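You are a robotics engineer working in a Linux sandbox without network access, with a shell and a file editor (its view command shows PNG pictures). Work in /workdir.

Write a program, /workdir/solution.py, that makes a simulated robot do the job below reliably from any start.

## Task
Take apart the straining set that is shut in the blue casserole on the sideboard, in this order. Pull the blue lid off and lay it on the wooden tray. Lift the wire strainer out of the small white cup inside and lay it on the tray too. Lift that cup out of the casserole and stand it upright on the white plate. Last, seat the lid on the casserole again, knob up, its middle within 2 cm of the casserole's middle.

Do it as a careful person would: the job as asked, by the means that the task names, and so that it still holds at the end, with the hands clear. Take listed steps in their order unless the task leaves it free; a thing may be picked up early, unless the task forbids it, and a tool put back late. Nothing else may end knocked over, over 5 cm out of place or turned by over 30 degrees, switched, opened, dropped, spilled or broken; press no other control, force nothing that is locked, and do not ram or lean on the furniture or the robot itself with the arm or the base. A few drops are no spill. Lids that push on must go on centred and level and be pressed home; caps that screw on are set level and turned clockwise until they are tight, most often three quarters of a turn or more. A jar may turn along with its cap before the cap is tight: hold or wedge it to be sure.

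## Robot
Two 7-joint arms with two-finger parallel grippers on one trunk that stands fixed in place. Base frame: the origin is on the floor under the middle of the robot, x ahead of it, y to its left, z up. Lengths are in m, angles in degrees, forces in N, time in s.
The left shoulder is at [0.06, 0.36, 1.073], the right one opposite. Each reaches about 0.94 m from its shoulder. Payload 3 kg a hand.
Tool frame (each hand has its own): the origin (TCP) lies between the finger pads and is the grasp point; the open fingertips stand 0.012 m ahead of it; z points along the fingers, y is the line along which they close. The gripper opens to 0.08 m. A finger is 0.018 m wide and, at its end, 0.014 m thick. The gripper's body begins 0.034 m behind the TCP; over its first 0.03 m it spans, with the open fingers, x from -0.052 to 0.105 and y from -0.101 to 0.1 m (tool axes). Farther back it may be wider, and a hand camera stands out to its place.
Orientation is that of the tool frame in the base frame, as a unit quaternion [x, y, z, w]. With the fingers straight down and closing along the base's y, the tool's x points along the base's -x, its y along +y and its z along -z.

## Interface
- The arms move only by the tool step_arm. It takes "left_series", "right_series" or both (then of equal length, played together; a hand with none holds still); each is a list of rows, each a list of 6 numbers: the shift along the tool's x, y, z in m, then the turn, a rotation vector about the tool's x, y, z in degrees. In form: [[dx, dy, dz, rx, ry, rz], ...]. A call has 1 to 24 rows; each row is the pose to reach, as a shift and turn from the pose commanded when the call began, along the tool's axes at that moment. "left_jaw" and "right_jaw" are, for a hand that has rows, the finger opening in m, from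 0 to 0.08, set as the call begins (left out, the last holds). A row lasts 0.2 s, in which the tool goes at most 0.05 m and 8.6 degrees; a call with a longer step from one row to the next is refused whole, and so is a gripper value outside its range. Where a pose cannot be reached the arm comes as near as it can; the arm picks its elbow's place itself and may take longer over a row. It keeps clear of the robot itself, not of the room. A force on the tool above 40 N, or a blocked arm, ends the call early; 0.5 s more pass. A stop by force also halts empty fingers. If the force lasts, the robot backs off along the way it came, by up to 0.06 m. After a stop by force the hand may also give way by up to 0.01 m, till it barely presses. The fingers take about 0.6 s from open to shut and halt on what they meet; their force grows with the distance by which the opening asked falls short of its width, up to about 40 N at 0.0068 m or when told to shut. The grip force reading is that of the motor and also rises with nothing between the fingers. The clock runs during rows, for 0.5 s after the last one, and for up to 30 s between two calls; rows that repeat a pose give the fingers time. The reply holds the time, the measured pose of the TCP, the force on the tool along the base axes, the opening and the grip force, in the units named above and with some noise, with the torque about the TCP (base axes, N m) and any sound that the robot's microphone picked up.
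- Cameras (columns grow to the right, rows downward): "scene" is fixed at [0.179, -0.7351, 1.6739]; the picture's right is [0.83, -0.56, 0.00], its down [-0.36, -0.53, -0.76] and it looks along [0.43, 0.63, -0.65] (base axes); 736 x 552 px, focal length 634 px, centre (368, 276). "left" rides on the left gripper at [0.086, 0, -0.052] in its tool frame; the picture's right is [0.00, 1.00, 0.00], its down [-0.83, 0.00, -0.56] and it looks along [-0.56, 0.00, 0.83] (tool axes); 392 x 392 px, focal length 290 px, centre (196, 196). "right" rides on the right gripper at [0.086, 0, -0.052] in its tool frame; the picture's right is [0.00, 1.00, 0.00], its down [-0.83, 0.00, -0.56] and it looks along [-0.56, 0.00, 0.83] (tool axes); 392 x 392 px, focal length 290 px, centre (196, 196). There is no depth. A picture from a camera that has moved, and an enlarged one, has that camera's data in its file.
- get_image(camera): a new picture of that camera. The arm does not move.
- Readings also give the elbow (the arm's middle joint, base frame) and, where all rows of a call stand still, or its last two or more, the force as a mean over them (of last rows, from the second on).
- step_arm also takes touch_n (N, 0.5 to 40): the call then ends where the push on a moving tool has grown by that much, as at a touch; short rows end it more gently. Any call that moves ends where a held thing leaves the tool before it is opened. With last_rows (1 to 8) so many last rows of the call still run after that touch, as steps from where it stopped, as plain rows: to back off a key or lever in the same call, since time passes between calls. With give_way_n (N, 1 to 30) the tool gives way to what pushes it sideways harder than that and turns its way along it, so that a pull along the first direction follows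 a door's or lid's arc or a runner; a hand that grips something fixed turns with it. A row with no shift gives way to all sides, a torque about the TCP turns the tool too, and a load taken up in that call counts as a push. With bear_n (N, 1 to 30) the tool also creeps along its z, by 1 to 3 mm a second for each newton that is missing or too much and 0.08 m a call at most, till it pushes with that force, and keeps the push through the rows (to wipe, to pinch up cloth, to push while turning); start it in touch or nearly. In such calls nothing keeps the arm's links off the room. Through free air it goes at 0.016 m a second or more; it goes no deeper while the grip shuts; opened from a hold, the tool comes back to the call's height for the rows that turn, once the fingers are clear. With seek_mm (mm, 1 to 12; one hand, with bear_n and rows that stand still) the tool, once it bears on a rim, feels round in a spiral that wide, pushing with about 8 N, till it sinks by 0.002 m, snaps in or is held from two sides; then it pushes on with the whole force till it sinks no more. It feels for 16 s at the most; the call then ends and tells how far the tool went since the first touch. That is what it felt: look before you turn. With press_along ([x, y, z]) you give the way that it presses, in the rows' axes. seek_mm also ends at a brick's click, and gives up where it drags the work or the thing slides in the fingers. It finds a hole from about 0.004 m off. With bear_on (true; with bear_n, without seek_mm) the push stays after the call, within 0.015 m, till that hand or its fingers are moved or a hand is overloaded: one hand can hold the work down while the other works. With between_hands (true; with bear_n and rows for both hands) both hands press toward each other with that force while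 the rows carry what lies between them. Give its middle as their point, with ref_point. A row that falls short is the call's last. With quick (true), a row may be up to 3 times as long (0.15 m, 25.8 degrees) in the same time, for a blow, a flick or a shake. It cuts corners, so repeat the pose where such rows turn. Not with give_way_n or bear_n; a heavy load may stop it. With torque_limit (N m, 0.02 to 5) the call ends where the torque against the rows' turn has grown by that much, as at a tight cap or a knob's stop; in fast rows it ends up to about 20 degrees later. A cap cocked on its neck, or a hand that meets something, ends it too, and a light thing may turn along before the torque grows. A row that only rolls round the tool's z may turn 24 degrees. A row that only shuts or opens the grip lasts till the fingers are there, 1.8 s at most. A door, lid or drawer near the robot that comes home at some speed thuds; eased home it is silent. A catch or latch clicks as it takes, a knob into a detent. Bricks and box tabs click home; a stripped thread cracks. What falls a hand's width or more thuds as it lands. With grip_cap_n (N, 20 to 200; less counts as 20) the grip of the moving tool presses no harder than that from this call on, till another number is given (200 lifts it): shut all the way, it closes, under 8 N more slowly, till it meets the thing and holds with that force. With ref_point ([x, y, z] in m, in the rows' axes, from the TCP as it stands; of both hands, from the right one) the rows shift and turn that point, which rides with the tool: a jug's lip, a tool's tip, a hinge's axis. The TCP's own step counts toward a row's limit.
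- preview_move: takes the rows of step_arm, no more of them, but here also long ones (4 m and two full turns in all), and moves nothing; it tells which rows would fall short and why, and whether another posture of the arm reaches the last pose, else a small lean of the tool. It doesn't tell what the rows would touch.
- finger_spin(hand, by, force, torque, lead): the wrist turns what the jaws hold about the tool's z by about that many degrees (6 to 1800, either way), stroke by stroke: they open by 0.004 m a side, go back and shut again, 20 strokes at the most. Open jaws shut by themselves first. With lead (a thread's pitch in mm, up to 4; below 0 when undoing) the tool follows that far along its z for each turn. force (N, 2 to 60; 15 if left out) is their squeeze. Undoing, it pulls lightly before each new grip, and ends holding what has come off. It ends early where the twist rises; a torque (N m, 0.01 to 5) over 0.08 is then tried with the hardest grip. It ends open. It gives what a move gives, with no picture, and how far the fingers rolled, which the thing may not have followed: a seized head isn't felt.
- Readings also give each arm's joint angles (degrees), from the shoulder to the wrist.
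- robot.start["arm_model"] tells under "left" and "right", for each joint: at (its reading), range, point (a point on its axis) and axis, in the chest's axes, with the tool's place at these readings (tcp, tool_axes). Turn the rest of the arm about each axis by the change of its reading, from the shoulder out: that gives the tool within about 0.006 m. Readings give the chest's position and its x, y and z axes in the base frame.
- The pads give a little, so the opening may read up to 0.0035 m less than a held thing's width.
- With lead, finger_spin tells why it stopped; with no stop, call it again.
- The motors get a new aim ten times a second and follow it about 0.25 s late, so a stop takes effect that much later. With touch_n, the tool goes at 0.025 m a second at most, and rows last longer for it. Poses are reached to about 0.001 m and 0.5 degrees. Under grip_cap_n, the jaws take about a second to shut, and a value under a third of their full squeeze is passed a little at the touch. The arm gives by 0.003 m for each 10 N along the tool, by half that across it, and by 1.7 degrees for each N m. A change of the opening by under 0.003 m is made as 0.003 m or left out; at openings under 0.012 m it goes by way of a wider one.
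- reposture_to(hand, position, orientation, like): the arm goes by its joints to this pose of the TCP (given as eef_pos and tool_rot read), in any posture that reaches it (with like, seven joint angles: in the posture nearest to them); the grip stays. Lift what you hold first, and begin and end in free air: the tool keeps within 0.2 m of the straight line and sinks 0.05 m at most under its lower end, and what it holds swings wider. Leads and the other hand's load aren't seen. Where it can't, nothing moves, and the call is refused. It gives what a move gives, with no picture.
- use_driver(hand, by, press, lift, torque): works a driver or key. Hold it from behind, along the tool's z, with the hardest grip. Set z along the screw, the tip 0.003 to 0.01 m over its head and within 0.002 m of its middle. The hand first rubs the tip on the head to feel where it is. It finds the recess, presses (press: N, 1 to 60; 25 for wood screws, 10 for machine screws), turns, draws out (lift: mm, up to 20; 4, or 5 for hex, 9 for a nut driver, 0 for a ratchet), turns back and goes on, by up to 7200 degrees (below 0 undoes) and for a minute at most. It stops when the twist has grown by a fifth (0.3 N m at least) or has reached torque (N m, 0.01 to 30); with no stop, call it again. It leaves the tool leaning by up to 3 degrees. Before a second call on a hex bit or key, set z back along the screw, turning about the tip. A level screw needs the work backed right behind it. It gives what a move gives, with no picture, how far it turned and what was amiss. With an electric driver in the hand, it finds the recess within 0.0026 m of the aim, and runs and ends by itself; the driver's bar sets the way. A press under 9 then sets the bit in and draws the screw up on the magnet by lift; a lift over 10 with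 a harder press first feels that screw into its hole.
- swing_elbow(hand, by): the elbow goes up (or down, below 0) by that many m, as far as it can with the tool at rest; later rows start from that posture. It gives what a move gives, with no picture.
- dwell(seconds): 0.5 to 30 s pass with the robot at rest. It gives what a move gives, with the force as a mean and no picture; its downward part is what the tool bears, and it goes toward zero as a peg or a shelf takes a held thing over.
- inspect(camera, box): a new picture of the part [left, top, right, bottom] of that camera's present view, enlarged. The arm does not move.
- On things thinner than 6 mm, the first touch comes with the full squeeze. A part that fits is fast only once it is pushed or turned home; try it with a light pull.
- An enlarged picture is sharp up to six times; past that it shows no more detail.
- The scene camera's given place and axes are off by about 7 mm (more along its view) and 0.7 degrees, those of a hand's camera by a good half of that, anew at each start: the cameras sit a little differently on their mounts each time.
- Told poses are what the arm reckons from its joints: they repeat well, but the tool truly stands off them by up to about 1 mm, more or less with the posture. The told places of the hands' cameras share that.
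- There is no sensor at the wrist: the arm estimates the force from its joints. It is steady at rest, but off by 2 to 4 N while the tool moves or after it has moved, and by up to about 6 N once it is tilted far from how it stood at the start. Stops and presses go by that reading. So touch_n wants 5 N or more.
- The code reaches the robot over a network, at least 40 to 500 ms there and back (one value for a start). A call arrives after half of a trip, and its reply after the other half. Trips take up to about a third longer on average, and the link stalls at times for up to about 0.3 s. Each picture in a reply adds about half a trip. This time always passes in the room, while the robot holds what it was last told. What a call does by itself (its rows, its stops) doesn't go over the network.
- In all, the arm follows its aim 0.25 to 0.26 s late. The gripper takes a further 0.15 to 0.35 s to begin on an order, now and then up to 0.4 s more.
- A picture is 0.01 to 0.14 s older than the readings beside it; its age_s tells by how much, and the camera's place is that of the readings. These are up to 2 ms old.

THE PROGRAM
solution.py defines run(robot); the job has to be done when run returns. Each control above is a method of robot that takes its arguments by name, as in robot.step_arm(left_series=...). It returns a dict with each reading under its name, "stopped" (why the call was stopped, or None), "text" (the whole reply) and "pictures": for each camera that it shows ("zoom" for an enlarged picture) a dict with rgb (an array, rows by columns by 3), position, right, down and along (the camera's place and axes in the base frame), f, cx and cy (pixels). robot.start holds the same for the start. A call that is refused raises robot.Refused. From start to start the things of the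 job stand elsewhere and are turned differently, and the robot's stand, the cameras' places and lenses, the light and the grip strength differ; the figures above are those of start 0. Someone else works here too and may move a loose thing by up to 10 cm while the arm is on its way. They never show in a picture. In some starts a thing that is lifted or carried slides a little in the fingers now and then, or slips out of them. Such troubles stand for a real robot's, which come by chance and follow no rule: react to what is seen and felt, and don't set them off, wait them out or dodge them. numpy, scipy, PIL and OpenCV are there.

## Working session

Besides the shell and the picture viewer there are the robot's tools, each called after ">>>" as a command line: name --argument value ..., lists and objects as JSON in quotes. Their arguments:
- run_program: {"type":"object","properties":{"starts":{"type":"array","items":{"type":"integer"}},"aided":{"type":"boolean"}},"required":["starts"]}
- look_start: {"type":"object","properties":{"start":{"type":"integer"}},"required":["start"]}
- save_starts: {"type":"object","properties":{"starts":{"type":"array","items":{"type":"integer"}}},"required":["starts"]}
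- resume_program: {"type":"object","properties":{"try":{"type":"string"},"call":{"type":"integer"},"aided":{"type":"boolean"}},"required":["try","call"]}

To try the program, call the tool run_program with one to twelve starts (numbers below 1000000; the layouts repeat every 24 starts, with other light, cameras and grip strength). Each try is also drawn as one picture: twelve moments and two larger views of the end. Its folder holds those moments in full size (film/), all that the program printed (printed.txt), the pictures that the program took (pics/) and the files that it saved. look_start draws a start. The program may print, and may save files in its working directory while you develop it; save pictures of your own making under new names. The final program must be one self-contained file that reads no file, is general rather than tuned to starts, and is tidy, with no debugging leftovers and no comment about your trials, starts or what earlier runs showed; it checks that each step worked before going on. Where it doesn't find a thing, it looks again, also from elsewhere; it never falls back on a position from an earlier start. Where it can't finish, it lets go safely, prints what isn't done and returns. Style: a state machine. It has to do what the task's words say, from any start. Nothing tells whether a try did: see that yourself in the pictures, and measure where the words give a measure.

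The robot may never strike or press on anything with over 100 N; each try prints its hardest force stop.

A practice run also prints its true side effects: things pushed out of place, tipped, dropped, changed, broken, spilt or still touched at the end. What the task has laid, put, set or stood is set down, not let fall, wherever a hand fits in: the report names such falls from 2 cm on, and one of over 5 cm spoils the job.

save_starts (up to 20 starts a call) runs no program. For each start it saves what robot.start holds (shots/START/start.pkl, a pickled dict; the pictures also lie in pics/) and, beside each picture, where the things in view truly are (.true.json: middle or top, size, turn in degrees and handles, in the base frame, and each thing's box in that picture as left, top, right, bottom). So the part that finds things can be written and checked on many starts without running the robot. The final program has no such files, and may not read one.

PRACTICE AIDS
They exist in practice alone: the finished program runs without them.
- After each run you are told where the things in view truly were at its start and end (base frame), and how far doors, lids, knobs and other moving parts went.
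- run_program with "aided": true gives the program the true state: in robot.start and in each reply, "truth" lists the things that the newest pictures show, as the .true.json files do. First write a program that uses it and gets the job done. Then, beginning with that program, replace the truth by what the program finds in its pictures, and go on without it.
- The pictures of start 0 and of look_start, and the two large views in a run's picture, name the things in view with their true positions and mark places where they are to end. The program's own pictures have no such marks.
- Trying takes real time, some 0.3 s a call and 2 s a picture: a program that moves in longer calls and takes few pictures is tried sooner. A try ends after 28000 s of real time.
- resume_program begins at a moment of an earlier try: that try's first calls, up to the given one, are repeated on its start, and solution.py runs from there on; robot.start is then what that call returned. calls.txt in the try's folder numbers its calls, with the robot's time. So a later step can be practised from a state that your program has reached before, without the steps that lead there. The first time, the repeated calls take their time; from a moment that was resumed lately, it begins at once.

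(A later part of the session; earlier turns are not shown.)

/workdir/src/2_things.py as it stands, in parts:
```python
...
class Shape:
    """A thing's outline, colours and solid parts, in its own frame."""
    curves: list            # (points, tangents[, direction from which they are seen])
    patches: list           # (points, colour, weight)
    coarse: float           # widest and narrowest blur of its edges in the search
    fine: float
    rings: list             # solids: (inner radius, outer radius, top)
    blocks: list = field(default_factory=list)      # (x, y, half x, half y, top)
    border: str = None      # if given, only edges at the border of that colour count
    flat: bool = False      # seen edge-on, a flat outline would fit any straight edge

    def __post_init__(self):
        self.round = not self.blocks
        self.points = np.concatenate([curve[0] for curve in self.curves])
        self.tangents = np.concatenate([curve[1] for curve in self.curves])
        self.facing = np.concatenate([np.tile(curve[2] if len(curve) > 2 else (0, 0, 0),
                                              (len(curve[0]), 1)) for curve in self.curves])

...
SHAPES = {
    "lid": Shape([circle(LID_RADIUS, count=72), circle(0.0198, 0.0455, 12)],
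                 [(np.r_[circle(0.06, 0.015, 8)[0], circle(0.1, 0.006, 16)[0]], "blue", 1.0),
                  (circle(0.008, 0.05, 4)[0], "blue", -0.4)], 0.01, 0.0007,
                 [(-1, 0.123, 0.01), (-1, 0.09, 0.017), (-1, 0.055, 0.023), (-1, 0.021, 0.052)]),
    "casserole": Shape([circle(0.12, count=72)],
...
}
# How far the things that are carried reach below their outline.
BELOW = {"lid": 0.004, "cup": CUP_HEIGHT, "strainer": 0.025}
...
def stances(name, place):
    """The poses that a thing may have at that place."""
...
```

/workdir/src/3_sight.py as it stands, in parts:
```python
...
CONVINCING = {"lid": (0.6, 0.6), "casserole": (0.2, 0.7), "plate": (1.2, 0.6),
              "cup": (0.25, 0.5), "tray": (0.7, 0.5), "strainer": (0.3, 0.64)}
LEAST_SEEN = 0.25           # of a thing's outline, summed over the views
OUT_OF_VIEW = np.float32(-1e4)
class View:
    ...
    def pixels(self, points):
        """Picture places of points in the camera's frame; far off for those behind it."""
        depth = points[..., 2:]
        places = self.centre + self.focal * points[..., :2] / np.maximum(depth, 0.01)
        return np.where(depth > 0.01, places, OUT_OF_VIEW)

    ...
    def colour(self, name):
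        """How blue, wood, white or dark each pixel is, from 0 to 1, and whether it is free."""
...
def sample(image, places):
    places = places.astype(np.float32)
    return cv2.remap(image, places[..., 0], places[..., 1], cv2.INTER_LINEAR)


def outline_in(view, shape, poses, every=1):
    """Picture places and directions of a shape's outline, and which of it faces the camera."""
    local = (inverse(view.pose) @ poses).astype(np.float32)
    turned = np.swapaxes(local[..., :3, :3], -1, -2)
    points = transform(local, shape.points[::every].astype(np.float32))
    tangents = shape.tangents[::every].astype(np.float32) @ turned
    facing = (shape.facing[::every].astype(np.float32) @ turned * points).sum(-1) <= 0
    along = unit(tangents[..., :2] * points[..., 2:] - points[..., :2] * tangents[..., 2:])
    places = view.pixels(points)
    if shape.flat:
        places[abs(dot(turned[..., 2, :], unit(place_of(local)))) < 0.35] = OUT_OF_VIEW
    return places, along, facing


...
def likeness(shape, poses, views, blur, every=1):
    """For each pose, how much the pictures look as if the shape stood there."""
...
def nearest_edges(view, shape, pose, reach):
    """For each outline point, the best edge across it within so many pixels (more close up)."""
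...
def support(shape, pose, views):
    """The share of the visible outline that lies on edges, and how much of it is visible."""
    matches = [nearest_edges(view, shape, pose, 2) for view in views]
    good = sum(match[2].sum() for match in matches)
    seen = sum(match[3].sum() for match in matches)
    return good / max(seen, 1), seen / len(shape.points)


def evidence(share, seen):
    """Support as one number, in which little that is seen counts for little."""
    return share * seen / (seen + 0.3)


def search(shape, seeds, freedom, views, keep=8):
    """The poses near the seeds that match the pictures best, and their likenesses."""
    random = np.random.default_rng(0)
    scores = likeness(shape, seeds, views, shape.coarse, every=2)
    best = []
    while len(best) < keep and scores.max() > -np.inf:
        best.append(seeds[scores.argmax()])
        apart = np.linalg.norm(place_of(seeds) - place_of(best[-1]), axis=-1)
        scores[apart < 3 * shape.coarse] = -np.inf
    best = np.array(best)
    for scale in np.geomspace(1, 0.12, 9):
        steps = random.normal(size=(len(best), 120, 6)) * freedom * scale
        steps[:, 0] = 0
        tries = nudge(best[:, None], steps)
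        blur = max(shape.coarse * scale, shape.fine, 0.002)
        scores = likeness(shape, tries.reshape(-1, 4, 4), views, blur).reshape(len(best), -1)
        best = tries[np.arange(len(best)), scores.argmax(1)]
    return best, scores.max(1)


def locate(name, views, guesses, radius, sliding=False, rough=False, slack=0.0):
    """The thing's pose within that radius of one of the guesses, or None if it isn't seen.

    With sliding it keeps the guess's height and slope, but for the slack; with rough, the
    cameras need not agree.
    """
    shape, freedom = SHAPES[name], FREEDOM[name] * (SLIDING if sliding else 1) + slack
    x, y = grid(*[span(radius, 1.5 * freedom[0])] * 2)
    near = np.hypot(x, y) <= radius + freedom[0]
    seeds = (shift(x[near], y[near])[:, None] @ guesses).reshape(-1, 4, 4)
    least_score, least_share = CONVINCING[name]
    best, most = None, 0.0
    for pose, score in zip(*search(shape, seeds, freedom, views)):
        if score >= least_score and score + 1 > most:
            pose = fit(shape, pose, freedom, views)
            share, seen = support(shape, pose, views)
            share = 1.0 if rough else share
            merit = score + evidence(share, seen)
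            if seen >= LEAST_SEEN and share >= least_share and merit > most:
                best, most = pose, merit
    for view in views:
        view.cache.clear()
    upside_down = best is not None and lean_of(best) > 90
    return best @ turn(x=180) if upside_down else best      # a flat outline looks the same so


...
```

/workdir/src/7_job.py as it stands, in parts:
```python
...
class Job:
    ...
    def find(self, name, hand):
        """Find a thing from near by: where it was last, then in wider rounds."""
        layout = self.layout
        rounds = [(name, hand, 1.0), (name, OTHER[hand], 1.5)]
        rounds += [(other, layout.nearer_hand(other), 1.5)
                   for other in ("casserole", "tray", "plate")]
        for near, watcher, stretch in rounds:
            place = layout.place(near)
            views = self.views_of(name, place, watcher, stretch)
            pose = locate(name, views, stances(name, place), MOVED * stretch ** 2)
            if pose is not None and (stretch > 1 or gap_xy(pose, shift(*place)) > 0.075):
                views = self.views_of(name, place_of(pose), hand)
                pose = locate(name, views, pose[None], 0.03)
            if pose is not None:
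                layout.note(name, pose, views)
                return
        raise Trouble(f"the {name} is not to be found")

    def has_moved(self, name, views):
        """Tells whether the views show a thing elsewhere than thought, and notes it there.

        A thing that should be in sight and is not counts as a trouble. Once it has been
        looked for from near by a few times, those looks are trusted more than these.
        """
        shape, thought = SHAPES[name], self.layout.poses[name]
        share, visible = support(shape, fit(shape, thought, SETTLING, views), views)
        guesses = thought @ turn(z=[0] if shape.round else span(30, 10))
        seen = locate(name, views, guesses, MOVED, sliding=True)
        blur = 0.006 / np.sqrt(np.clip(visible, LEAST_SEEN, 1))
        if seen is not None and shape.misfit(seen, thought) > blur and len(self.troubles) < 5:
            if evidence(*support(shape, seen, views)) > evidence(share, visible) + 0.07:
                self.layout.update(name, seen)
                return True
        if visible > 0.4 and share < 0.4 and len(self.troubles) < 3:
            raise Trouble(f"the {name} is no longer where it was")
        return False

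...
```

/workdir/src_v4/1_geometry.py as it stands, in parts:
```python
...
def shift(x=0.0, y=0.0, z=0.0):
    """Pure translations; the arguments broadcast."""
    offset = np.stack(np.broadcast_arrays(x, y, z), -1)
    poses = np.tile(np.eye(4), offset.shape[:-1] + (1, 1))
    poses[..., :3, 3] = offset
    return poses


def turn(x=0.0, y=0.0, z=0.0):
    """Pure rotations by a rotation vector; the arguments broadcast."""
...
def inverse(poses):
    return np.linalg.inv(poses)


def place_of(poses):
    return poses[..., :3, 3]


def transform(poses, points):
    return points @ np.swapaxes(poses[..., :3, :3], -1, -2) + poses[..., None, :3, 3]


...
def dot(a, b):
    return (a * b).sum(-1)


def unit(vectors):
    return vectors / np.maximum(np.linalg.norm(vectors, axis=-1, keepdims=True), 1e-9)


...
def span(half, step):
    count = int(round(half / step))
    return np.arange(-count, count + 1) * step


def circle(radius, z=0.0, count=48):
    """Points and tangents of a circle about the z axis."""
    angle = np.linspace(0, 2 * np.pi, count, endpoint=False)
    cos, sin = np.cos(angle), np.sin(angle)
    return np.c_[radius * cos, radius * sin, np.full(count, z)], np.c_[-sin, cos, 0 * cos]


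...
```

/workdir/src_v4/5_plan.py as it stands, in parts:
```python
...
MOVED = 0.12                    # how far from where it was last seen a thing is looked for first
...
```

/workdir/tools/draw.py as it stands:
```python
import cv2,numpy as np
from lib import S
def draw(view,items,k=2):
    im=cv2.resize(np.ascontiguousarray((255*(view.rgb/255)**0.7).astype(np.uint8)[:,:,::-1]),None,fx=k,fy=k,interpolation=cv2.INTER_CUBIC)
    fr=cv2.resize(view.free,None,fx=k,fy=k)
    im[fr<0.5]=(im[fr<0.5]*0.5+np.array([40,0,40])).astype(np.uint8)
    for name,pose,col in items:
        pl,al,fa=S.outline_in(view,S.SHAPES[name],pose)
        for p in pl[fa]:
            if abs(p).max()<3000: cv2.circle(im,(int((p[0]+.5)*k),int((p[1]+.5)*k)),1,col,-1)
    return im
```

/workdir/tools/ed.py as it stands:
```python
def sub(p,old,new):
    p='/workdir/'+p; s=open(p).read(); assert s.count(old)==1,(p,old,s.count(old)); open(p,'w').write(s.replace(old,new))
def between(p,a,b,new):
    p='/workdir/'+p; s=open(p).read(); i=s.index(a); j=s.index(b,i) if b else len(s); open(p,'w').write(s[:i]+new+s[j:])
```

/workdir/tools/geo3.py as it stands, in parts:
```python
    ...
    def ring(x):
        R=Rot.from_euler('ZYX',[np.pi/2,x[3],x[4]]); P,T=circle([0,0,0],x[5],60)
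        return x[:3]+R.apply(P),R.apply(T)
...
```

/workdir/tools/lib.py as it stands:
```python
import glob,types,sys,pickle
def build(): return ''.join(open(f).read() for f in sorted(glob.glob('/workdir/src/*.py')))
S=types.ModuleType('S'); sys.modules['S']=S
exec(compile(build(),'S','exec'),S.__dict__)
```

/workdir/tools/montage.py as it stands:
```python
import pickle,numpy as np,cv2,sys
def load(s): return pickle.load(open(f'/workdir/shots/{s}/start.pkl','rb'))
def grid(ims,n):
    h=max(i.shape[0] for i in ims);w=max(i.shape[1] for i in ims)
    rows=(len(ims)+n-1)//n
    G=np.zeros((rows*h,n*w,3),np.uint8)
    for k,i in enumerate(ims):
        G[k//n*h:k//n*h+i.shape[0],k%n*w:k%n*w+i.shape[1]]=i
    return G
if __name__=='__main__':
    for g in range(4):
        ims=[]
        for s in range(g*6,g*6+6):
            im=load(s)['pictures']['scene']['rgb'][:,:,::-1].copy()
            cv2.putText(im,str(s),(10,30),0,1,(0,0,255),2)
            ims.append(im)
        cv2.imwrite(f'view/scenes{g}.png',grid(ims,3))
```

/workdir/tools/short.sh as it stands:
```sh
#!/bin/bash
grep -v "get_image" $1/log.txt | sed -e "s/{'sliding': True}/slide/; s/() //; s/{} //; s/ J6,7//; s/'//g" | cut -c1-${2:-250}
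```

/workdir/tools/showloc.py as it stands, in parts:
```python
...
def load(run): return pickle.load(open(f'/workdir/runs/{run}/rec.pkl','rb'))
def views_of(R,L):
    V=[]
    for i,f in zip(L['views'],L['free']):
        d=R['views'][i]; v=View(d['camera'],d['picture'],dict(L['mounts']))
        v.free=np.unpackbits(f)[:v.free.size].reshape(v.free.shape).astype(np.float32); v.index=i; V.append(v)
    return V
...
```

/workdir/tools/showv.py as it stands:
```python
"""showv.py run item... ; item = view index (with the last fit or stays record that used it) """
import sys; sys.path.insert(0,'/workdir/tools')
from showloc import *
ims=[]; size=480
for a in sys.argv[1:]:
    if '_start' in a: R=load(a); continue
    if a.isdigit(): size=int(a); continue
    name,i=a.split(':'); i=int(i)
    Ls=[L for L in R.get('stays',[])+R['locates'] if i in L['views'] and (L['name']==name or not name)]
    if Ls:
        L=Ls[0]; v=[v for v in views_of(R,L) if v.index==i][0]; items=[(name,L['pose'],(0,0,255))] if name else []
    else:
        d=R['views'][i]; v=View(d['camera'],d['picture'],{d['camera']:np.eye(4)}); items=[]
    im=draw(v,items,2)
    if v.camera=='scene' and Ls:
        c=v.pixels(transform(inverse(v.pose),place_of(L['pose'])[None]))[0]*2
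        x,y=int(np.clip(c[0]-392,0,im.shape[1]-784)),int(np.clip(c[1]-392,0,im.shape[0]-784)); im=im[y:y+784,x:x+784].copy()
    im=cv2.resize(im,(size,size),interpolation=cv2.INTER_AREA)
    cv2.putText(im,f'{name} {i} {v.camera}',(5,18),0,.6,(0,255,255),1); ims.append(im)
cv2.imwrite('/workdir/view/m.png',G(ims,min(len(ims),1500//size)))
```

View /workdir/view/m.png

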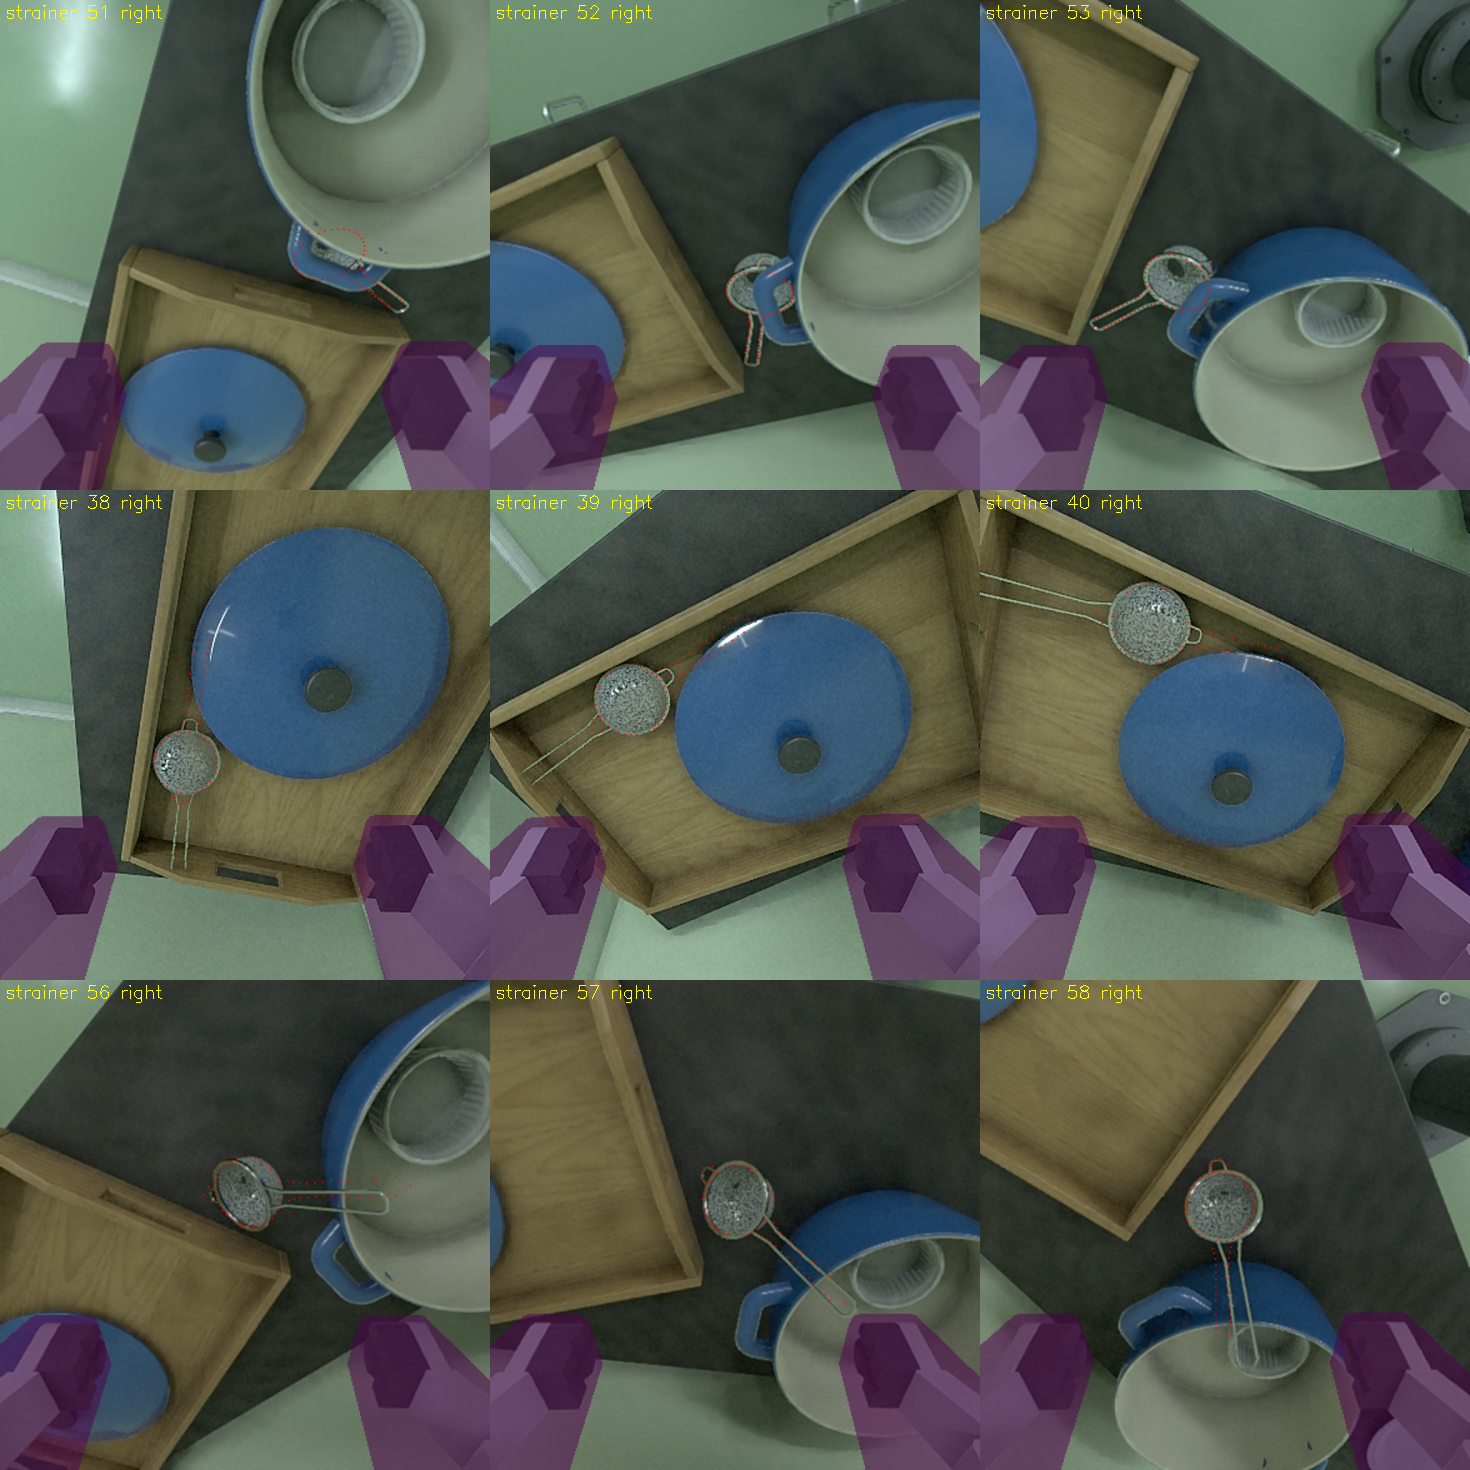

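```bash
cd /workdir && cat > tools/t_ring.py <<'EOF'
import sys,glob; sys.path.insert(0,'/workdir/tools')
from showloc import *
sh=SHAPES['strainer']; rows=[]
for d in sorted(glob.glob('/workdir/runs/*_start*')):
    run=d.split('/')[-1]
    try: R=load(run)
    except Exception: continue
    for L in R['locates']:
        T=L['truth'].get('tea strainer')
        if L['name']!='strainer' or L['k'] or not T: continue
        V=views_of(R,L); p=L['pose']
        M=[nearest_edges(v,sh,p,2) for v in V]
        g=sum(m[2].astype(int) for m in M); s=sum(m[3].astype(int) for m in M)
        err=np.linalg.norm(place_of(p@shift(.047))[:2]-T['centre'][:2])
        # texture in the bowl
        pts=np.r_[circle(.02,-.0,12)[0],circle(.01,-.0,6)[0]]; tx=[]
        for v in V:
            e=cv2.GaussianBlur((v.energy/(v.energy+2*v.grain)).astype(np.float32),(0,0),2)
            q=sample(np.dstack([e,v.free]),v.pixels(transform(inverse(v.pose)@p,pts))[None])[0]
            if q[:,1].mean()>.7: tx.append(np.median(q[:,0]))
        rows.append((err<.012,run,L['views'][0],L['ok'],g.sum()/max(s.sum(),1),g[:36].sum()/max(s[:36].sum(),1),s[:36].sum()/36,g[38:].sum()/max(s[38:].sum(),1),s[38:].sum()/30,np.mean(tx) if tx else -1,err))
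import pickle; pickle.dump(rows,open('/tmp/ring.pkl','wb'))
EOF
python3 tools/t_ring.py; python3 - <<'EOF'
import pickle,numpy as np
r=pickle.load(open('/tmp/ring.pkl','rb'))
t=[x for x in r if x[0]]; f=[x for x in r if not x[0]]
print(len(t),len(f))
for k,n in ((4,'all'),(5,'ring'),(6,'ringseen'),(7,'handle'),(8,'hseen'),(9,'tex')):
    print(n,'true',np.quantile([x[k] for x in t],[0,.02,.1,.5,1]).round(2),'false',np.quantile([x[k] for x in f if x[10]>.06],[0,.5,.9,.98,1]).round(2))
for x in sorted(t,key=lambda x:x[5])[:6]+sorted(t,key=lambda x:x[9])[:6]: print(x[:4],np.round(x[4:],2))
print()
for x in [x for x in f if x[4]>=.6]: print(x[:4],np.round(x[4:],2))
EOF
```

```text
136 127
all true [0.38 0.48 0.73 0.81 0.94] false [0.   0.44 0.67 0.79 0.8 ]
ring true [0.38 0.5  0.55 0.71 0.94] false [0.   0.39 0.76 0.81 0.83]
ringseen true [3. 3. 3. 3. 3.] false [0.   1.31 3.   3.   3.  ]
handle true [0.39 0.42 0.83 0.94 1.  ] false [0.   0.48 0.82 0.87 0.88]
hseen true [2.93 3.   3.   3.   3.  ] false [0. 2. 3. 3. 3.]
tex true [0.21 0.26 0.35 0.52 0.7 ] false [-1.    0.51  0.8   0.92  0.92]
(np.True_, '008_start8', 41, False) [0.38 0.38 3.   0.39 3.   0.61 0.01]
(np.True_, '019_start0', 54, False) [0.62 0.47 3.   0.79 3.   0.42 0.  ]
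(np.True_, '016_start19', 31, True) [0.71 0.49 3.   0.96 3.   0.38 0.  ]
(np.True_, '014_start16', 31, True) [0.71 0.51 3.   0.93 3.   0.62 0.  ]
(np.True_, '019_start0', 31, True) [0.73 0.51 3.   0.98 3.   0.61 0.  ]
(np.True_, '019_start0', 51, True) [0.65 0.51 3.   0.79 3.   0.66 0.  ]
(np.True_, '008_start7', 41, True) [0.73 0.67 3.   0.78 3.   0.21 0.  ]
(np.True_, '008_start7', 75, True) [0.76 0.69 3.   0.84 3.   0.22 0.  ]
(np.True_, '016_start19', 77, True) [0.85 0.71 3.   1.   3.   0.25 0.  ]
(np.True_, '016_start19', 42, True) [0.85 0.73 3.   0.99 3.   0.26 0.  ]
(np.True_, '019_start9', 38, True) [0.89 0.94 3.   0.83 3.   0.29 0.  ]
(np.True_, '016_start22', 77, True) [0.76 0.68 3.   0.89 3.   0.3  0.  ]

(np.False_, '019_start0', 57, True) [0.71 0.69 1.   0.73 1.   0.33 0.28]
(np.False_, '019_start0', 66, True) [0.67 0.   0.19 0.88 0.83 0.51 0.53]
(np.False_, '019_start0', 69, True) [0.7  0.72 2.   0.68 2.   0.51 0.5 ]
(np.False_, '019_start0', 77, True) [0.79 0.81 3.   0.82 3.   0.56 0.6 ]
(np.False_, '019_start0', 86, True) [0.8  0.   0.   0.84 0.63 0.22 0.53]
(np.False_, '019_start0', 100, True) [0.76 0.8  3.   0.78 3.   0.54 0.6 ]
(np.False_, '019_start0', 112, True) [0.67 0.76 0.69 0.61 0.93 0.1  0.4 ]
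(np.False_, '019_start0', 123, True) [0.77 0.76 3.   0.84 3.   0.59 0.54]
(np.False_, '019_start0', 129, True) [0.65 0.56 1.   0.77 1.   0.67 0.29]
(np.False_, '019_start0', 138, True) [0.67 0.76 0.69 0.61 0.93 0.08 0.4 ]
(np.False_, '019_start0', 149, True) [0.79 0.8  3.   0.83 3.   0.56 0.59]
(np.False_, '019_start0', 161, True) [0.64 0.75 0.67 0.57 0.93 0.09 0.4 ]
(np.False_, '019_start0', 172, True) [0.76 0.74 3.   0.82 3.   0.59 0.59]
(np.False_, '019_start0', 184, False) [0.64 0.67 2.58 0.63 2.33 0.62 0.26]
(np.False_, '019_start1', 38, False) [0.61 0.8  3.   0.43 3.   0.57 0.09]
(np.False_, '019_start1', 41, True) [0.7  0.67 3.   0.79 3.   0.75 0.35]
(np.False_, '019_start1', 50, True) [0.64 0.83 3.   0.46 3.   0.52 0.09]
(np.False_, '019_start1', 56, False) [0.67 0.57 2.08 0.77 2.87 0.65 0.79]
(np.False_, '019_start1', 61, False) [0.63 0.81 3.   0.46 3.   0.56 0.09]
(np.False_, '019_start1', 64, True) [0.8  0.8  3.   0.87 3.   0.73 0.17]
(np.False_, '019_start1', 67, False) [0.6  0.51 3.   0.74 3.   0.36 0.17]
(np.False_, '019_start1', 73, True) [0.65 0.78 3.   0.53 3.   0.52 0.09]
(np.False_, '019_start1', 76, True) [0.65 0.81 3.   0.49 3.   0.64 0.09]
(np.False_, '019_start10', 59, True) [0.65 0.61 1.   0.73 1.   0.59 0.06]
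(np.False_, '019_start10', 68, True) [0.65 0.43 1.22 0.84 1.9  0.51 0.1 ]
(np.False_, '019_start10', 71, False) [0.66 0.53 1.   0.87 1.   0.35 0.11]
(np.False_, '019_start10', 82, True) [0.65 0.53 1.   0.83 1.   0.47 0.31]
(np.False_, '019_start10', 91, True) [0.65 0.35 0.47 0.86 0.93 0.47 0.11]
(np.False_, '019_start10', 94, False) [0.66 0.53 1.   0.87 1.   0.2  0.11]
(np.False_, '019_start10', 120, False) [ 0.64  0.68  0.53  0.63  1.8  -1.    0.24]
(np.False_, '019_start10', 128, False) [0.6  0.56 2.   0.7  2.   0.46 0.3 ]
(np.False_, '019_start10', 137, False) [ 0.6   0.55  0.56  0.64  1.87 -1.    0.23]
(np.False_, '019_start10', 151, True) [0.72 0.53 0.47 0.86 0.93 0.46 0.11]
(np.False_, '019_start10', 154, False) [0.69 0.56 1.   0.87 1.   0.23 0.11]
(np.False_, '019_start10', 157, False) [ 0.67  0.7   0.56  0.64  1.87 -1.    0.23]
```

```bash
cd /workdir && python3 tools/showv.py 370 019_start0 strainer:77 strainer:78 strainer:69 strainer:58 019_start1 strainer:64 strainer:65 strainer:41 strainer:42 && echo drawn
```

```text
drawn
```

View /workdir/view/m.png

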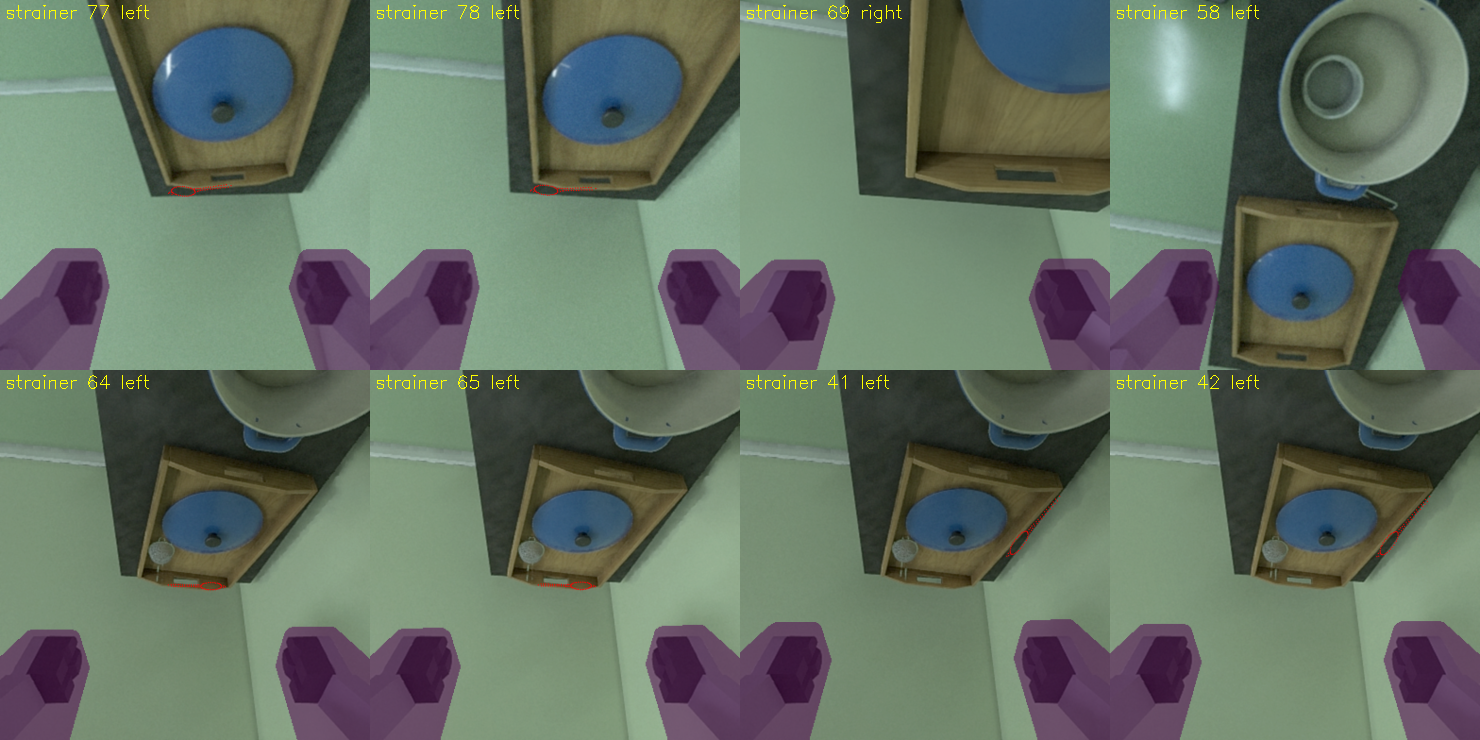

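```bash
cd /workdir && python3 - <<'EOF'
import sys; sys.path.insert(0,'tools')
from ed import sub, between
sub('src/3_sight.py','''        places[abs(dot(turned[..., 2, :], unit(place_of(local)))) < 0.35] = OUT_OF_VIEW
''','''        distance = np.linalg.norm(place_of(local), axis=-1)
        squash = abs(dot(turned[..., 2, :], place_of(local))) / distance
        places[squash < np.maximum(0.35, 330 * distance / view.focal)] = OUT_OF_VIEW
''')
sub('src/2_things.py','''# seen edge-on, a flat outline would fit any straight edge''','''# seen edge-on or from afar, it would fit any straight edge''')
sub('src/3_sight.py','''    least_score, least_share = CONVINCING[name]
    best, most = None, 0.0
    for pose, score in zip(*search(shape, seeds, freedom, views)):
''','''    poses, scores = search(shape, seeds, freedom, views)
    if name == "strainer" and not sliding:
        # Its ring is found even where it lies askew: try the handle all round that.
        seeds = shift(*place_of(poses[np.argsort(-scores)[:3]]).T)[:, None] @ ANY_WAY
        more = search(shape, seeds.reshape(-1, 4, 4), freedom, views)
        poses, scores = np.r_[poses, more[0]], np.r_[scores, more[1]]
    least_score, least_share = CONVINCING[name]
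    best, most = None, 0.0
    for pose, score in zip(poses, scores):
''')
sub('src/2_things.py','''# How far the things that are carried''','''ANY_WAY = (turn(z=np.arange(0, 360, 5))[:, None, None] @ turn(y=np.arange(-70, 35, 7))[:, None]
           @ turn(x=span(60, 20))).reshape(-1, 4, 4)
# How far the things that are carried''')
EOF
python3 tools/build.py >/dev/null
cat > tools/t_again.py <<'EOF'
"""t_again.py part parts [wide]: replay recorded full-freedom strainer searches"""
import sys,glob,time; sys.path.insert(0,'/workdir/tools')
from showloc import *
k,n=int(sys.argv[1]),int(sys.argv[2]); wide='wide' in sys.argv; i=0; sh=SHAPES['strainer']
for d in sorted(glob.glob('/workdir/runs/*_start*'),reverse=True):
    run=d.split('/')[-1]
    try: R=load(run)
    except Exception: continue
    c=0
    for L in R['locates']:
        T=L['truth'].get('tea strainer')
        if L['name']!='strainer' or L['k'] or not T or L['radius']<.1 or (L['radius']>.2)!=wide or c>=(8 if wide else 4): continue
        i+=1; c+=1
        if i%n!=k: continue
        V=views_of(R,L); t0=time.time(); p=locate('strainer',V,stances('strainer',place_of(L['guesses'][0])),L['radius'])
        away=np.linalg.norm(place_of(L['guesses'][0])[:2]-T['centre'][:2])
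        if p is None: print(run,L['views'][0],'MISS away %.2f tilt %d'%(away,T['tilt']),flush=True); continue
        err=np.linalg.norm(place_of(p@shift(.047))[:2]-T['centre'][:2]); e=Rotation.from_matrix(p[:3,:3]).as_euler('ZYX',degrees=True)
        print(run,L['views'][0],'good' if err<.018 else 'FALSE','err %.0f'%(err*1e3),'sup %.2f seen %.2f'%support(sh,p,V),e.round(0),'z %.3f'%p[2,3],'tilt',T['tilt'],'%.0fs'%(time.time()-t0),flush=True)
EOF
(OMP_NUM_THREADS=1 python3 tools/t_again.py 0 1 > /tmp/a.txt & OMP_NUM_THREADS=1 timeout 560 python3 tools/t_again.py 0 1 wide > /tmp/b.txt; wait) & sleep 565; grep -c good /tmp/a.txt; grep -v good /tmp/a.txt; grep -E "019_start(0|1|10) " /tmp/a.txt | grep good; echo; cat /tmp/b.txt
```

```text
107
019_start0 38 MISS away 0.17 tilt 8
019_start0 74 MISS away 0.51 tilt 3
014_start14 61 MISS away 0.45 tilt 9
014_start14 72 MISS away 0.43 tilt 9
011_start12 58 MISS away 0.06 tilt 18
008_start8 64 MISS away 1.09 tilt 77
008_start8 75 MISS away 1.12 tilt 77
019_start10 49 good err 1 sup 0.76 seen 3.00 [92. 19. -4.] z 0.902 tilt 8 5s
019_start10 56 good err 2 sup 0.84 seen 2.99 [ 70. -43.  -9.] z 0.860 tilt 59 5s
019_start10 79 good err 1 sup 0.86 seen 3.00 [ 69. -43.  -7.] z 0.861 tilt 59 5s
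019_start10 102 good err 2 sup 0.82 seen 2.99 [ 70. -44. -11.] z 0.859 tilt 59 5s
019_start1 31 good err 1 sup 0.80 seen 3.00 [89. 25. -4.] z 0.910 tilt 8 5s
019_start1 38 good err 1 sup 0.83 seen 2.99 [-88.  -8.   6.] z 0.851 tilt 178 5s
019_start1 61 good err 1 sup 0.84 seen 2.96 [-88.  -8.   7.] z 0.850 tilt 178 4s
019_start1 82 good err 1 sup 0.84 seen 3.00 [-87.  -9.   6.] z 0.847 tilt 178 5s
019_start0 31 good err 0 sup 0.73 seen 3.00 [135.  21.  -9.] z 0.904 tilt 8 5s
019_start0 51 good err 3 sup 0.65 seen 3.00 [26. 15.  7.] z 0.859 tilt 3 5s

019_start10 59 MISS away 0.04 tilt 59
019_start10 65 MISS away 0.16 tilt 59
019_start10 68 FALSE err 87 sup 0.71 seen 0.66 [-160.    2.  -74.] z 0.857 tilt 59 20s
019_start10 74 MISS away 0.48 tilt 59
019_start10 82 FALSE err 72 sup 0.68 seen 3.00 [-143.   16.   20.] z 0.856 tilt 59 20s
019_start10 88 MISS away 0.16 tilt 59
019_start10 91 FALSE err 86 sup 0.74 seen 0.69 [-162.    6.  -72.] z 0.859 tilt 59 20s
019_start10 97 MISS away 0.48 tilt 59
019_start1 41 FALSE err 92 sup 0.78 seen 2.00 [  7.   2. -82.] z 0.866 tilt 178 21s
019_start1 47 MISS away 0.61 tilt 178
019_start1 50 good err 1 sup 0.84 seen 3.00 [-88.  -9.   6.] z 0.851 tilt 178 20s
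019_start1 56 FALSE err 788 sup 0.73 seen 0.71 [68. 21.  5.] z 0.864 tilt 178 20s
019_start1 64 FALSE err 73 sup 0.76 seen 2.00 [  4.   5. -38.] z 0.856 tilt 178 20s
019_start1 70 MISS away 0.61 tilt 178
019_start1 73 good err 1 sup 0.83 seen 3.00 [-88.  -9.   6.] z 0.850 tilt 178 20s
019_start0 41 good err 3 sup 0.76 seen 2.96 [136.  20.  -8.] z 0.903 tilt 8 20s
019_start0 57 MISS away 0.13 tilt 3
019_start0 63 MISS away 0.18 tilt 3
019_start0 66 FALSE err 91 sup 0.74 seen 1.01 [ -8.  21. -67.] z 0.893 tilt 3 20s
019_start0 77 FALSE err 513 sup 0.69 seen 3.00 [ 46.  -0. -36.] z 0.873 tilt 3 20s
019_start0 83 MISS away 0.18 tilt 3
019_start0 86 MISS away 0.29 tilt 3
019_start0 92 MISS away 0.48 tilt 3
014_start14 41 good err 1 sup 0.81 seen 3.00 [101.  22.  -9.] z 0.905 tilt 9 20s
014_start14 44 good err 4 sup 0.79 seen 3.00 [100.  22. -12.] z 0.911 tilt 9 19s
014_start14 47 MISS away 0.62 tilt 9
014_start14 53 FALSE err 262 sup 0.66 seen 2.22 [55. 28. -8.] z 0.898 tilt 9 20s
```

```bash
cd /workdir && cat > tools/t_ring.py <<'EOF'
import sys,glob; sys.path.insert(0,'/workdir/tools')
from showloc import *
sh=SHAPES['strainer']; rows=[]
pts=np.r_[circle(.02,-.0,8)[0],circle(.008,-.0,3)[0]]
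for d in sorted(glob.glob('/workdir/runs/*_start*')):
    run=d.split('/')[-1]
    try: R=load(run)
    except Exception: continue
    for L in R['locates']:
        T=L['truth'].get('tea strainer')
        if L['name']!='strainer' or not T: continue
        V=views_of(R,L); p=L['pose']
        err=np.linalg.norm(place_of(p@shift(.047))[:2]-T['centre'][:2]); o=[]
        for c in ('wood','blue','dark','white'):
            f,s=0,.15*len(pts)
            for v in V:
                q=sample(v.colour(c),v.pixels(transform(inverse(v.pose)@p,pts))[None])[0]; f+=(q[:,0]*q[:,1]).sum(); s+=q[:,1].sum()
            o.append(f/s)
        rows.append((err<.012,run,L['views'][0],L['ok'],len(V),*o,err))
import pickle; pickle.dump(rows,open('/tmp/ring.pkl','wb'))
EOF
python3 tools/t_ring.py; python3 - <<'EOF'
import pickle,numpy as np
r=pickle.load(open('/tmp/ring.pkl','rb'))
t=[x for x in r if x[0]]; f=[x for x in r if x[9]>.06 and x[3]]
print(len(t),len(f))
for k,n in ((5,'wood'),(6,'blue'),(7,'dark'),(8,'white')):
    print(n,'true',np.quantile([x[k] for x in t],[0,.1,.5,.9,.98,1]).round(2),'false',np.quantile([x[k] for x in f],[0,.1,.5,.9,1]).round(2))
for x in sorted(t,key=lambda x:-sum(x[5:8]))[:10]: print(x[1:5],np.round(x[5:],2))
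print()
for x in sorted(f,key=lambda x:sum(x[5:8]))[:14]: print(x[1:5],np.round(x[5:],2))
EOF
for s in 0 11; do bash tools/short.sh runs/019_start$s 210 | grep -B2 "^  MOVED strainer"; done;  bash tools/short.sh runs/011_start12 210 | grep "strainer views \[58"
```

```text
218 51
wood true [0.   0.   0.   0.12 0.16 0.37] false [0.   0.   0.   0.79 0.95]
blue true [0.   0.   0.   0.   0.   0.32] false [0.   0.   0.   0.   0.63]
dark true [0.   0.   0.03 0.23 0.45 0.63] false [0.   0.   0.1  0.92 0.95]
white true [0.   0.13 0.46 0.79 0.86 0.88] false [0.   0.   0.2  0.57 0.88]
('008_start5', 48, True, 1) [0.   0.   0.63 0.05 0.  ]
('019_start10', 142, False, 3) [0.06 0.   0.54 0.05 0.01]
('019_start10', 108, False, 3) [0.05 0.   0.5  0.07 0.01]
('019_start0', 51, True, 3) [0.   0.32 0.22 0.29 0.  ]
('008_start7', 34, True, 1) [0.   0.   0.53 0.08 0.  ]
('008_start7', 75, True, 3) [0.37 0.   0.1  0.17 0.  ]
('008_start7', 41, True, 3) [0.34 0.   0.13 0.15 0.  ]
('008_start8', 34, False, 1) [0.   0.02 0.44 0.12 0.  ]
('019_start10', 105, True, 1) [0.   0.   0.45 0.08 0.  ]
('019_start10', 53, True, 1) [0.   0.   0.45 0.   0.  ]

('008_start8', 93, True, 3) [0.   0.   0.   0.61 1.09]
('008_start8', 112, True, 3) [0.   0.   0.   0.17 1.02]
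('008_start8', 123, True, 3) [0.   0.   0.   0.14 1.03]
('008_start8', 136, True, 3) [0.   0.   0.   0.57 1.06]
('019_start0', 35, True, 1) [0.   0.   0.   0.   0.13]
('019_start0', 112, True, 3) [0.   0.   0.   0.36 0.4 ]
('019_start0', 138, True, 3) [0.   0.   0.   0.35 0.4 ]
('019_start0', 161, True, 3) [0.   0.   0.   0.36 0.4 ]
('019_start1', 73, True, 3) [0.   0.   0.   0.83 0.09]
('019_start1', 76, True, 3) [0.   0.   0.   0.88 0.09]
('019_start1', 50, True, 3) [0.   0.   0.   0.77 0.09]
('014_start14', 88, True, 3) [0.   0.   0.   0.48 0.43]
('008_start8', 70, True, 3) [0.   0.   0.   0.58 1.08]
('014_start14', 83, True, 3) [0.   0.   0.   0.49 0.43]
  STAYS strainer views [35] thought [0.6065 0.0525 0.9044 | 135.4 21.2 -9.1] sup 0.56 seen 0.50 drift 2.2
  LOCATE strainer views [35] r 0.12 slide -> ok [0.7399 0.0245 0.9044 | 172.7 22.4 5.2] score 0.47 sup 0.64 seen 0.57 true [0.575, 0.083, 0.889] [0.854, 0.925] tilt 8 err 164.9 -58.5 0.2s
  MOVED strainer
  STAYS strainer views [42] thought [0.6275 -0.5972 0.8679 | -13.6 -1.6 -2.9] sup 0.00 seen 0.00 drift 0.0
  LOCATE strainer views [42] r 0.12 slide -> ok [0.6176 -0.6078 0.8679 | -9.9 -1.5 -3.0] score 0.59 sup 0.84 seen 0.47 true [0.673, -0.609, 0.866] [0.815, 0.917] tilt 17 err -55.4 1.2 0.3s
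  MOVED strainer
--
  STAYS strainer views [49] thought [0.6282 -0.5980 0.8671 | -13.6 -1.6 -2.6] sup 0.00 seen 0.00 drift 0.0
  LOCATE strainer views [49] r 0.12 slide -> ok [0.6137 -0.6015 0.8671 | -11.8 -1.5 -2.6] score 0.48 sup 0.73 seen 0.38 true [0.673, -0.609, 0.866] [0.815, 0.917] tilt 17 err -59.3 7.5 0.6s
  MOVED strainer
  LOCATE strainer views [58, 59, 60] r 0.12 -> ok [0.4729 -0.1415 0.9010 | 72.9 21.5 -18.5] score 0.83 sup 0.79 seen 3.00 true [0.489, -0.097, 0.88] [0.837, 0.923] tilt 18 err -16.1 -44.5 3.6s
```

```bash
cd /workdir && python3 - <<'EOF'
import sys; sys.path.insert(0,'tools')
from ed import sub, between
sub('src/7_job.py','evidence(share, visible) + 0.07','evidence(share, visible) + 0.1')
sub('src/7_job.py','np.clip(visible, LEAST_SEEN, 1)','np.clip(visible, 0.04, 1)')
sub('src/7_job.py','''                pose = locate(name, views, pose[None], 0.03)
''','''                pose = locate(name, views, np.r_[[pose], stances(name, place_of(pose))], MOVED)
''')
EOF
python3 tools/build.py >/dev/null; cat > /tmp/d.py <<'EOF'
import sys; sys.path.insert(0,'/workdir/tools')
from showloc import *
R=load('011_start12'); L=[L for L in R['locates'] if L['name']=='strainer' and L['views'][0]==58][0]; V=views_of(R,L); sh=SHAPES['strainer']
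E=lambda p:(p[:3,3].round(3),Rotation.from_matrix(p[:3,:3]).as_euler('ZYX',degrees=True).round(0))
p=L['pose']; print(E(p),support(sh,p,V),[likeness(sh,p[None],V,b,2) for b in (.004,.002)])
_s=S.search
def search(*a,**k):
    r=_s(*a,**k)
    for q,s in zip(*r): print('  ',E(q),'%.2f'%s,np.round(support(sh,q,V),2))
    print(); return r
S.search=search
print(locate('strainer',V,stances('strainer',place_of(L['guesses'][0])),L['radius']))
EOF
python3 /tmp/d.py
```

```text
(array([ 0.473, -0.142,  0.901]), array([ 73.,  22., -18.])) (np.float64(0.7696078431372549), np.float64(3.0)) [array([0.4781492], dtype=float32), array([0.41002968], dtype=float32)]
   (array([ 0.524, -0.254,  0.873]), array([150.,  -1., -72.])) 0.37 [0.38 2.  ]
   (array([ 0.502, -0.256,  0.909]), array([142.,  18., -81.])) 0.35 [0.31 2.  ]
   (array([ 0.45 , -0.252,  0.912]), array([119.,  12., -70.])) 0.32 [0.23 3.  ]
   (array([ 0.446, -0.248,  0.908]), array([118.,   6., -71.])) 0.32 [0.19 3.  ]
   (array([ 0.457, -0.258,  0.876]), array([120.,  14., -69.])) 0.30 [0.29 3.  ]
   (array([ 0.522, -0.255,  0.876]), array([150.,  -3., -71.])) 0.38 [0.36 2.  ]
   (array([ 0.437, -0.247,  0.876]), array([113.,  -8., -63.])) 0.30 [0.24 3.  ]
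   (array([ 0.454, -0.259,  0.893]), array([119.,   4., -68.])) 0.31 [0.25 3.  ]

   (array([ 0.502, -0.26 ,  0.919]), array([150., -15., -56.])) 0.35 [0.46 2.  ]
   (array([ 0.523, -0.256,  0.879]), array([152., -12., -67.])) 0.37 [0.32 2.  ]

None
```

```bash
cd /workdir && python3 - <<'EOF'
import sys; sys.path.insert(0,'tools')
from ed import sub, between
sub('src/3_sight.py','def search(shape, seeds, freedom, views, keep=8):','def search(shape, seeds, freedom, views, keep):')
sub('src/3_sight.py','poses, scores = search(shape, seeds, freedom, views)','poses, scores = search(shape, seeds, freedom, views, 8 if sliding else 40)')
sub('src/3_sight.py','seeds.reshape(-1, 4, 4), freedom, views)','seeds.reshape(-1, 4, 4), freedom, views, 3)')
sub('src/3_sight.py','''    for pose, score in zip(poses, scores):
''','''    for pose, score in sorted(zip(poses, scores), key=lambda pair: -pair[1])[:10]:
''')
EOF
python3 tools/build.py >/dev/null; python3 /tmp/d.py | tail -5
(OMP_NUM_THREADS=1 python3 tools/t_again.py 0 2 > /tmp/a.txt & OMP_NUM_THREADS=1 python3 tools/t_again.py 1 2 > /tmp/b.txt; wait); cat /tmp/a.txt /tmp/b.txt > /tmp/c.txt; grep -c good /tmp/c.txt; grep -v good /tmp/c.txt; grep good /tmp/c.txt | sort -k7,7n | head -5; grep good /tmp/c.txt | sort -k5,5nr | head -4
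```

```text
[[ 0.2734931  -0.93879185 -0.209455    0.47296614]
 [ 0.89346999  0.16729672  0.41680113 -0.14079313]
 [-0.35624837 -0.30113399  0.88453684  0.89984063]
 [ 0.          0.          0.          1.        ]]
108
019_start0 38 MISS away 0.17 tilt 8
019_start0 74 MISS away 0.51 tilt 3
014_start14 61 MISS away 0.45 tilt 9
008_start8 75 MISS away 1.12 tilt 77
014_start14 72 MISS away 0.43 tilt 9
008_start8 64 MISS away 1.09 tilt 77
019_start0 51 good err 3 sup 0.65 seen 3.00 [26. 15.  7.] z 0.859 tilt 3 6s
007_start3 29 good err 3 sup 0.69 seen 3.00 [90. 23. -9.] z 0.904 tilt 8 5s
008_start6 30 good err 1 sup 0.71 seen 3.00 [91. 20. -7.] z 0.907 tilt 8 5s
014_start16 31 good err 1 sup 0.71 seen 3.00 [ 90.  21. -12.] z 0.904 tilt 8 5s
016_start19 31 good err 1 sup 0.71 seen 3.00 [135.  21.  -8.] z 0.903 tilt 8 6s
007_start3 97 good err 4 sup 0.83 seen 3.00 [11. 13. -6.] z 0.863 tilt 3 5s
011_start11 51 good err 4 sup 0.83 seen 3.00 [91. 23.  1.] z 0.903 tilt 12 5s
011_start11 56 good err 4 sup 0.93 seen 3.00 [91. 24. -2.] z 0.906 tilt 12 5s
011_start12 58 good err 4 sup 0.80 seen 3.00 [ 73.  21. -19.] z 0.900 tilt 18 5s
```

```bash
cd /workdir && cat > tools/t_absent.py <<'EOF'
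"""best false strainer in near views that hold none"""
import sys,glob,time; sys.path.insert(0,'/workdir/tools')
from showloc import *
k,n=int(sys.argv[1]),int(sys.argv[2]); i=0; sh=SHAPES['strainer']; S.CONVINCING['strainer']=(0.3,0.3)
for d in sorted(glob.glob('/workdir/runs/01[4-9]*_start*'),reverse=True):
    run=d.split('/')[-1]
    try: R=load(run)
    except Exception: continue
    c=0
    for L in R['locates']:
        T=L['truth'].get('tea strainer')
        if L['name'] not in('cup','lid','casserole') or L['k'] or len(L['views'])!=3 or L['radius']>.2 or L['radius']<.1 or c>=5: continue
        if T and np.linalg.norm(place_of(L['guesses'][0])[:2]-T['centre'][:2])<.25: continue
        i+=1; c+=1
        if i%n!=k: continue
        V=views_of(R,L); p=locate('strainer',V,stances('strainer',place_of(L['guesses'][0])),L['radius'])
        if p is None: print(run,L['views'][0],L['name'],'0 none',flush=True); continue
        print(run,L['views'][0],L['name'],'%.2f seen %.2f'%support(sh,p,V),'score %.2f'%likeness(sh,p[None],V,.002)[0],Rotation.from_matrix(p[:3,:3]).as_euler('ZYX',degrees=True).round(0),flush=True)
EOF
(OMP_NUM_THREADS=1 python3 tools/t_absent.py 0 2 > /tmp/a.txt & OMP_NUM_THREADS=1 python3 tools/t_absent.py 1 2 > /tmp/b.txt; wait); cat /tmp/a.txt /tmp/b.txt | wc -l; cat /tmp/a.txt /tmp/b.txt | sort -k4,4nr | head -12; grep good /tmp/c.txt | awk '{print $7}' | sort -n | head -20 | tr '\n' ' '
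```

```text
85
019_start0 28 lid 0.61 seen 2.00 score 0.30 [105.  20.  -1.]
019_start10 46 lid 0.59 seen 1.72 score 0.29 [ 0. 21. 66.]
016_start20 28 lid 0.57 seen 2.00 score 0.33 [52. 22. 62.]
016_start23 28 lid 0.56 seen 1.00 score 0.26 [53. 25. 57.]
014_start13 28 lid 0.55 seen 2.88 score 0.40 [35. 24. 68.]
016_start5 52 lid 0.55 seen 2.99 score 0.39 [-136.   35.    4.]
019_start11 28 lid 0.53 seen 2.00 score 0.32 [-80.  15. -72.]
019_start12 28 lid 0.53 seen 2.87 score 0.34 [-87.  21. -84.]
019_start1 28 lid 0.52 seen 1.54 score 0.30 [56. 29. 58.]
015_start17 0 cup 0.51 seen 1.00 score 0.28 [-90.  19.  79.]
016_start5 16 lid 0.51 seen 2.50 score 0.33 [-71.  16.  -1.]
014_start17 52 cup 0.50 seen 1.00 score 0.27 [-89.  26.  78.]
0.65 0.69 0.71 0.71 0.71 0.72 0.72 0.73 0.73 0.73 0.73 0.73 0.74 0.74 0.74 0.74 0.74 0.75 0.75 0.75 
```

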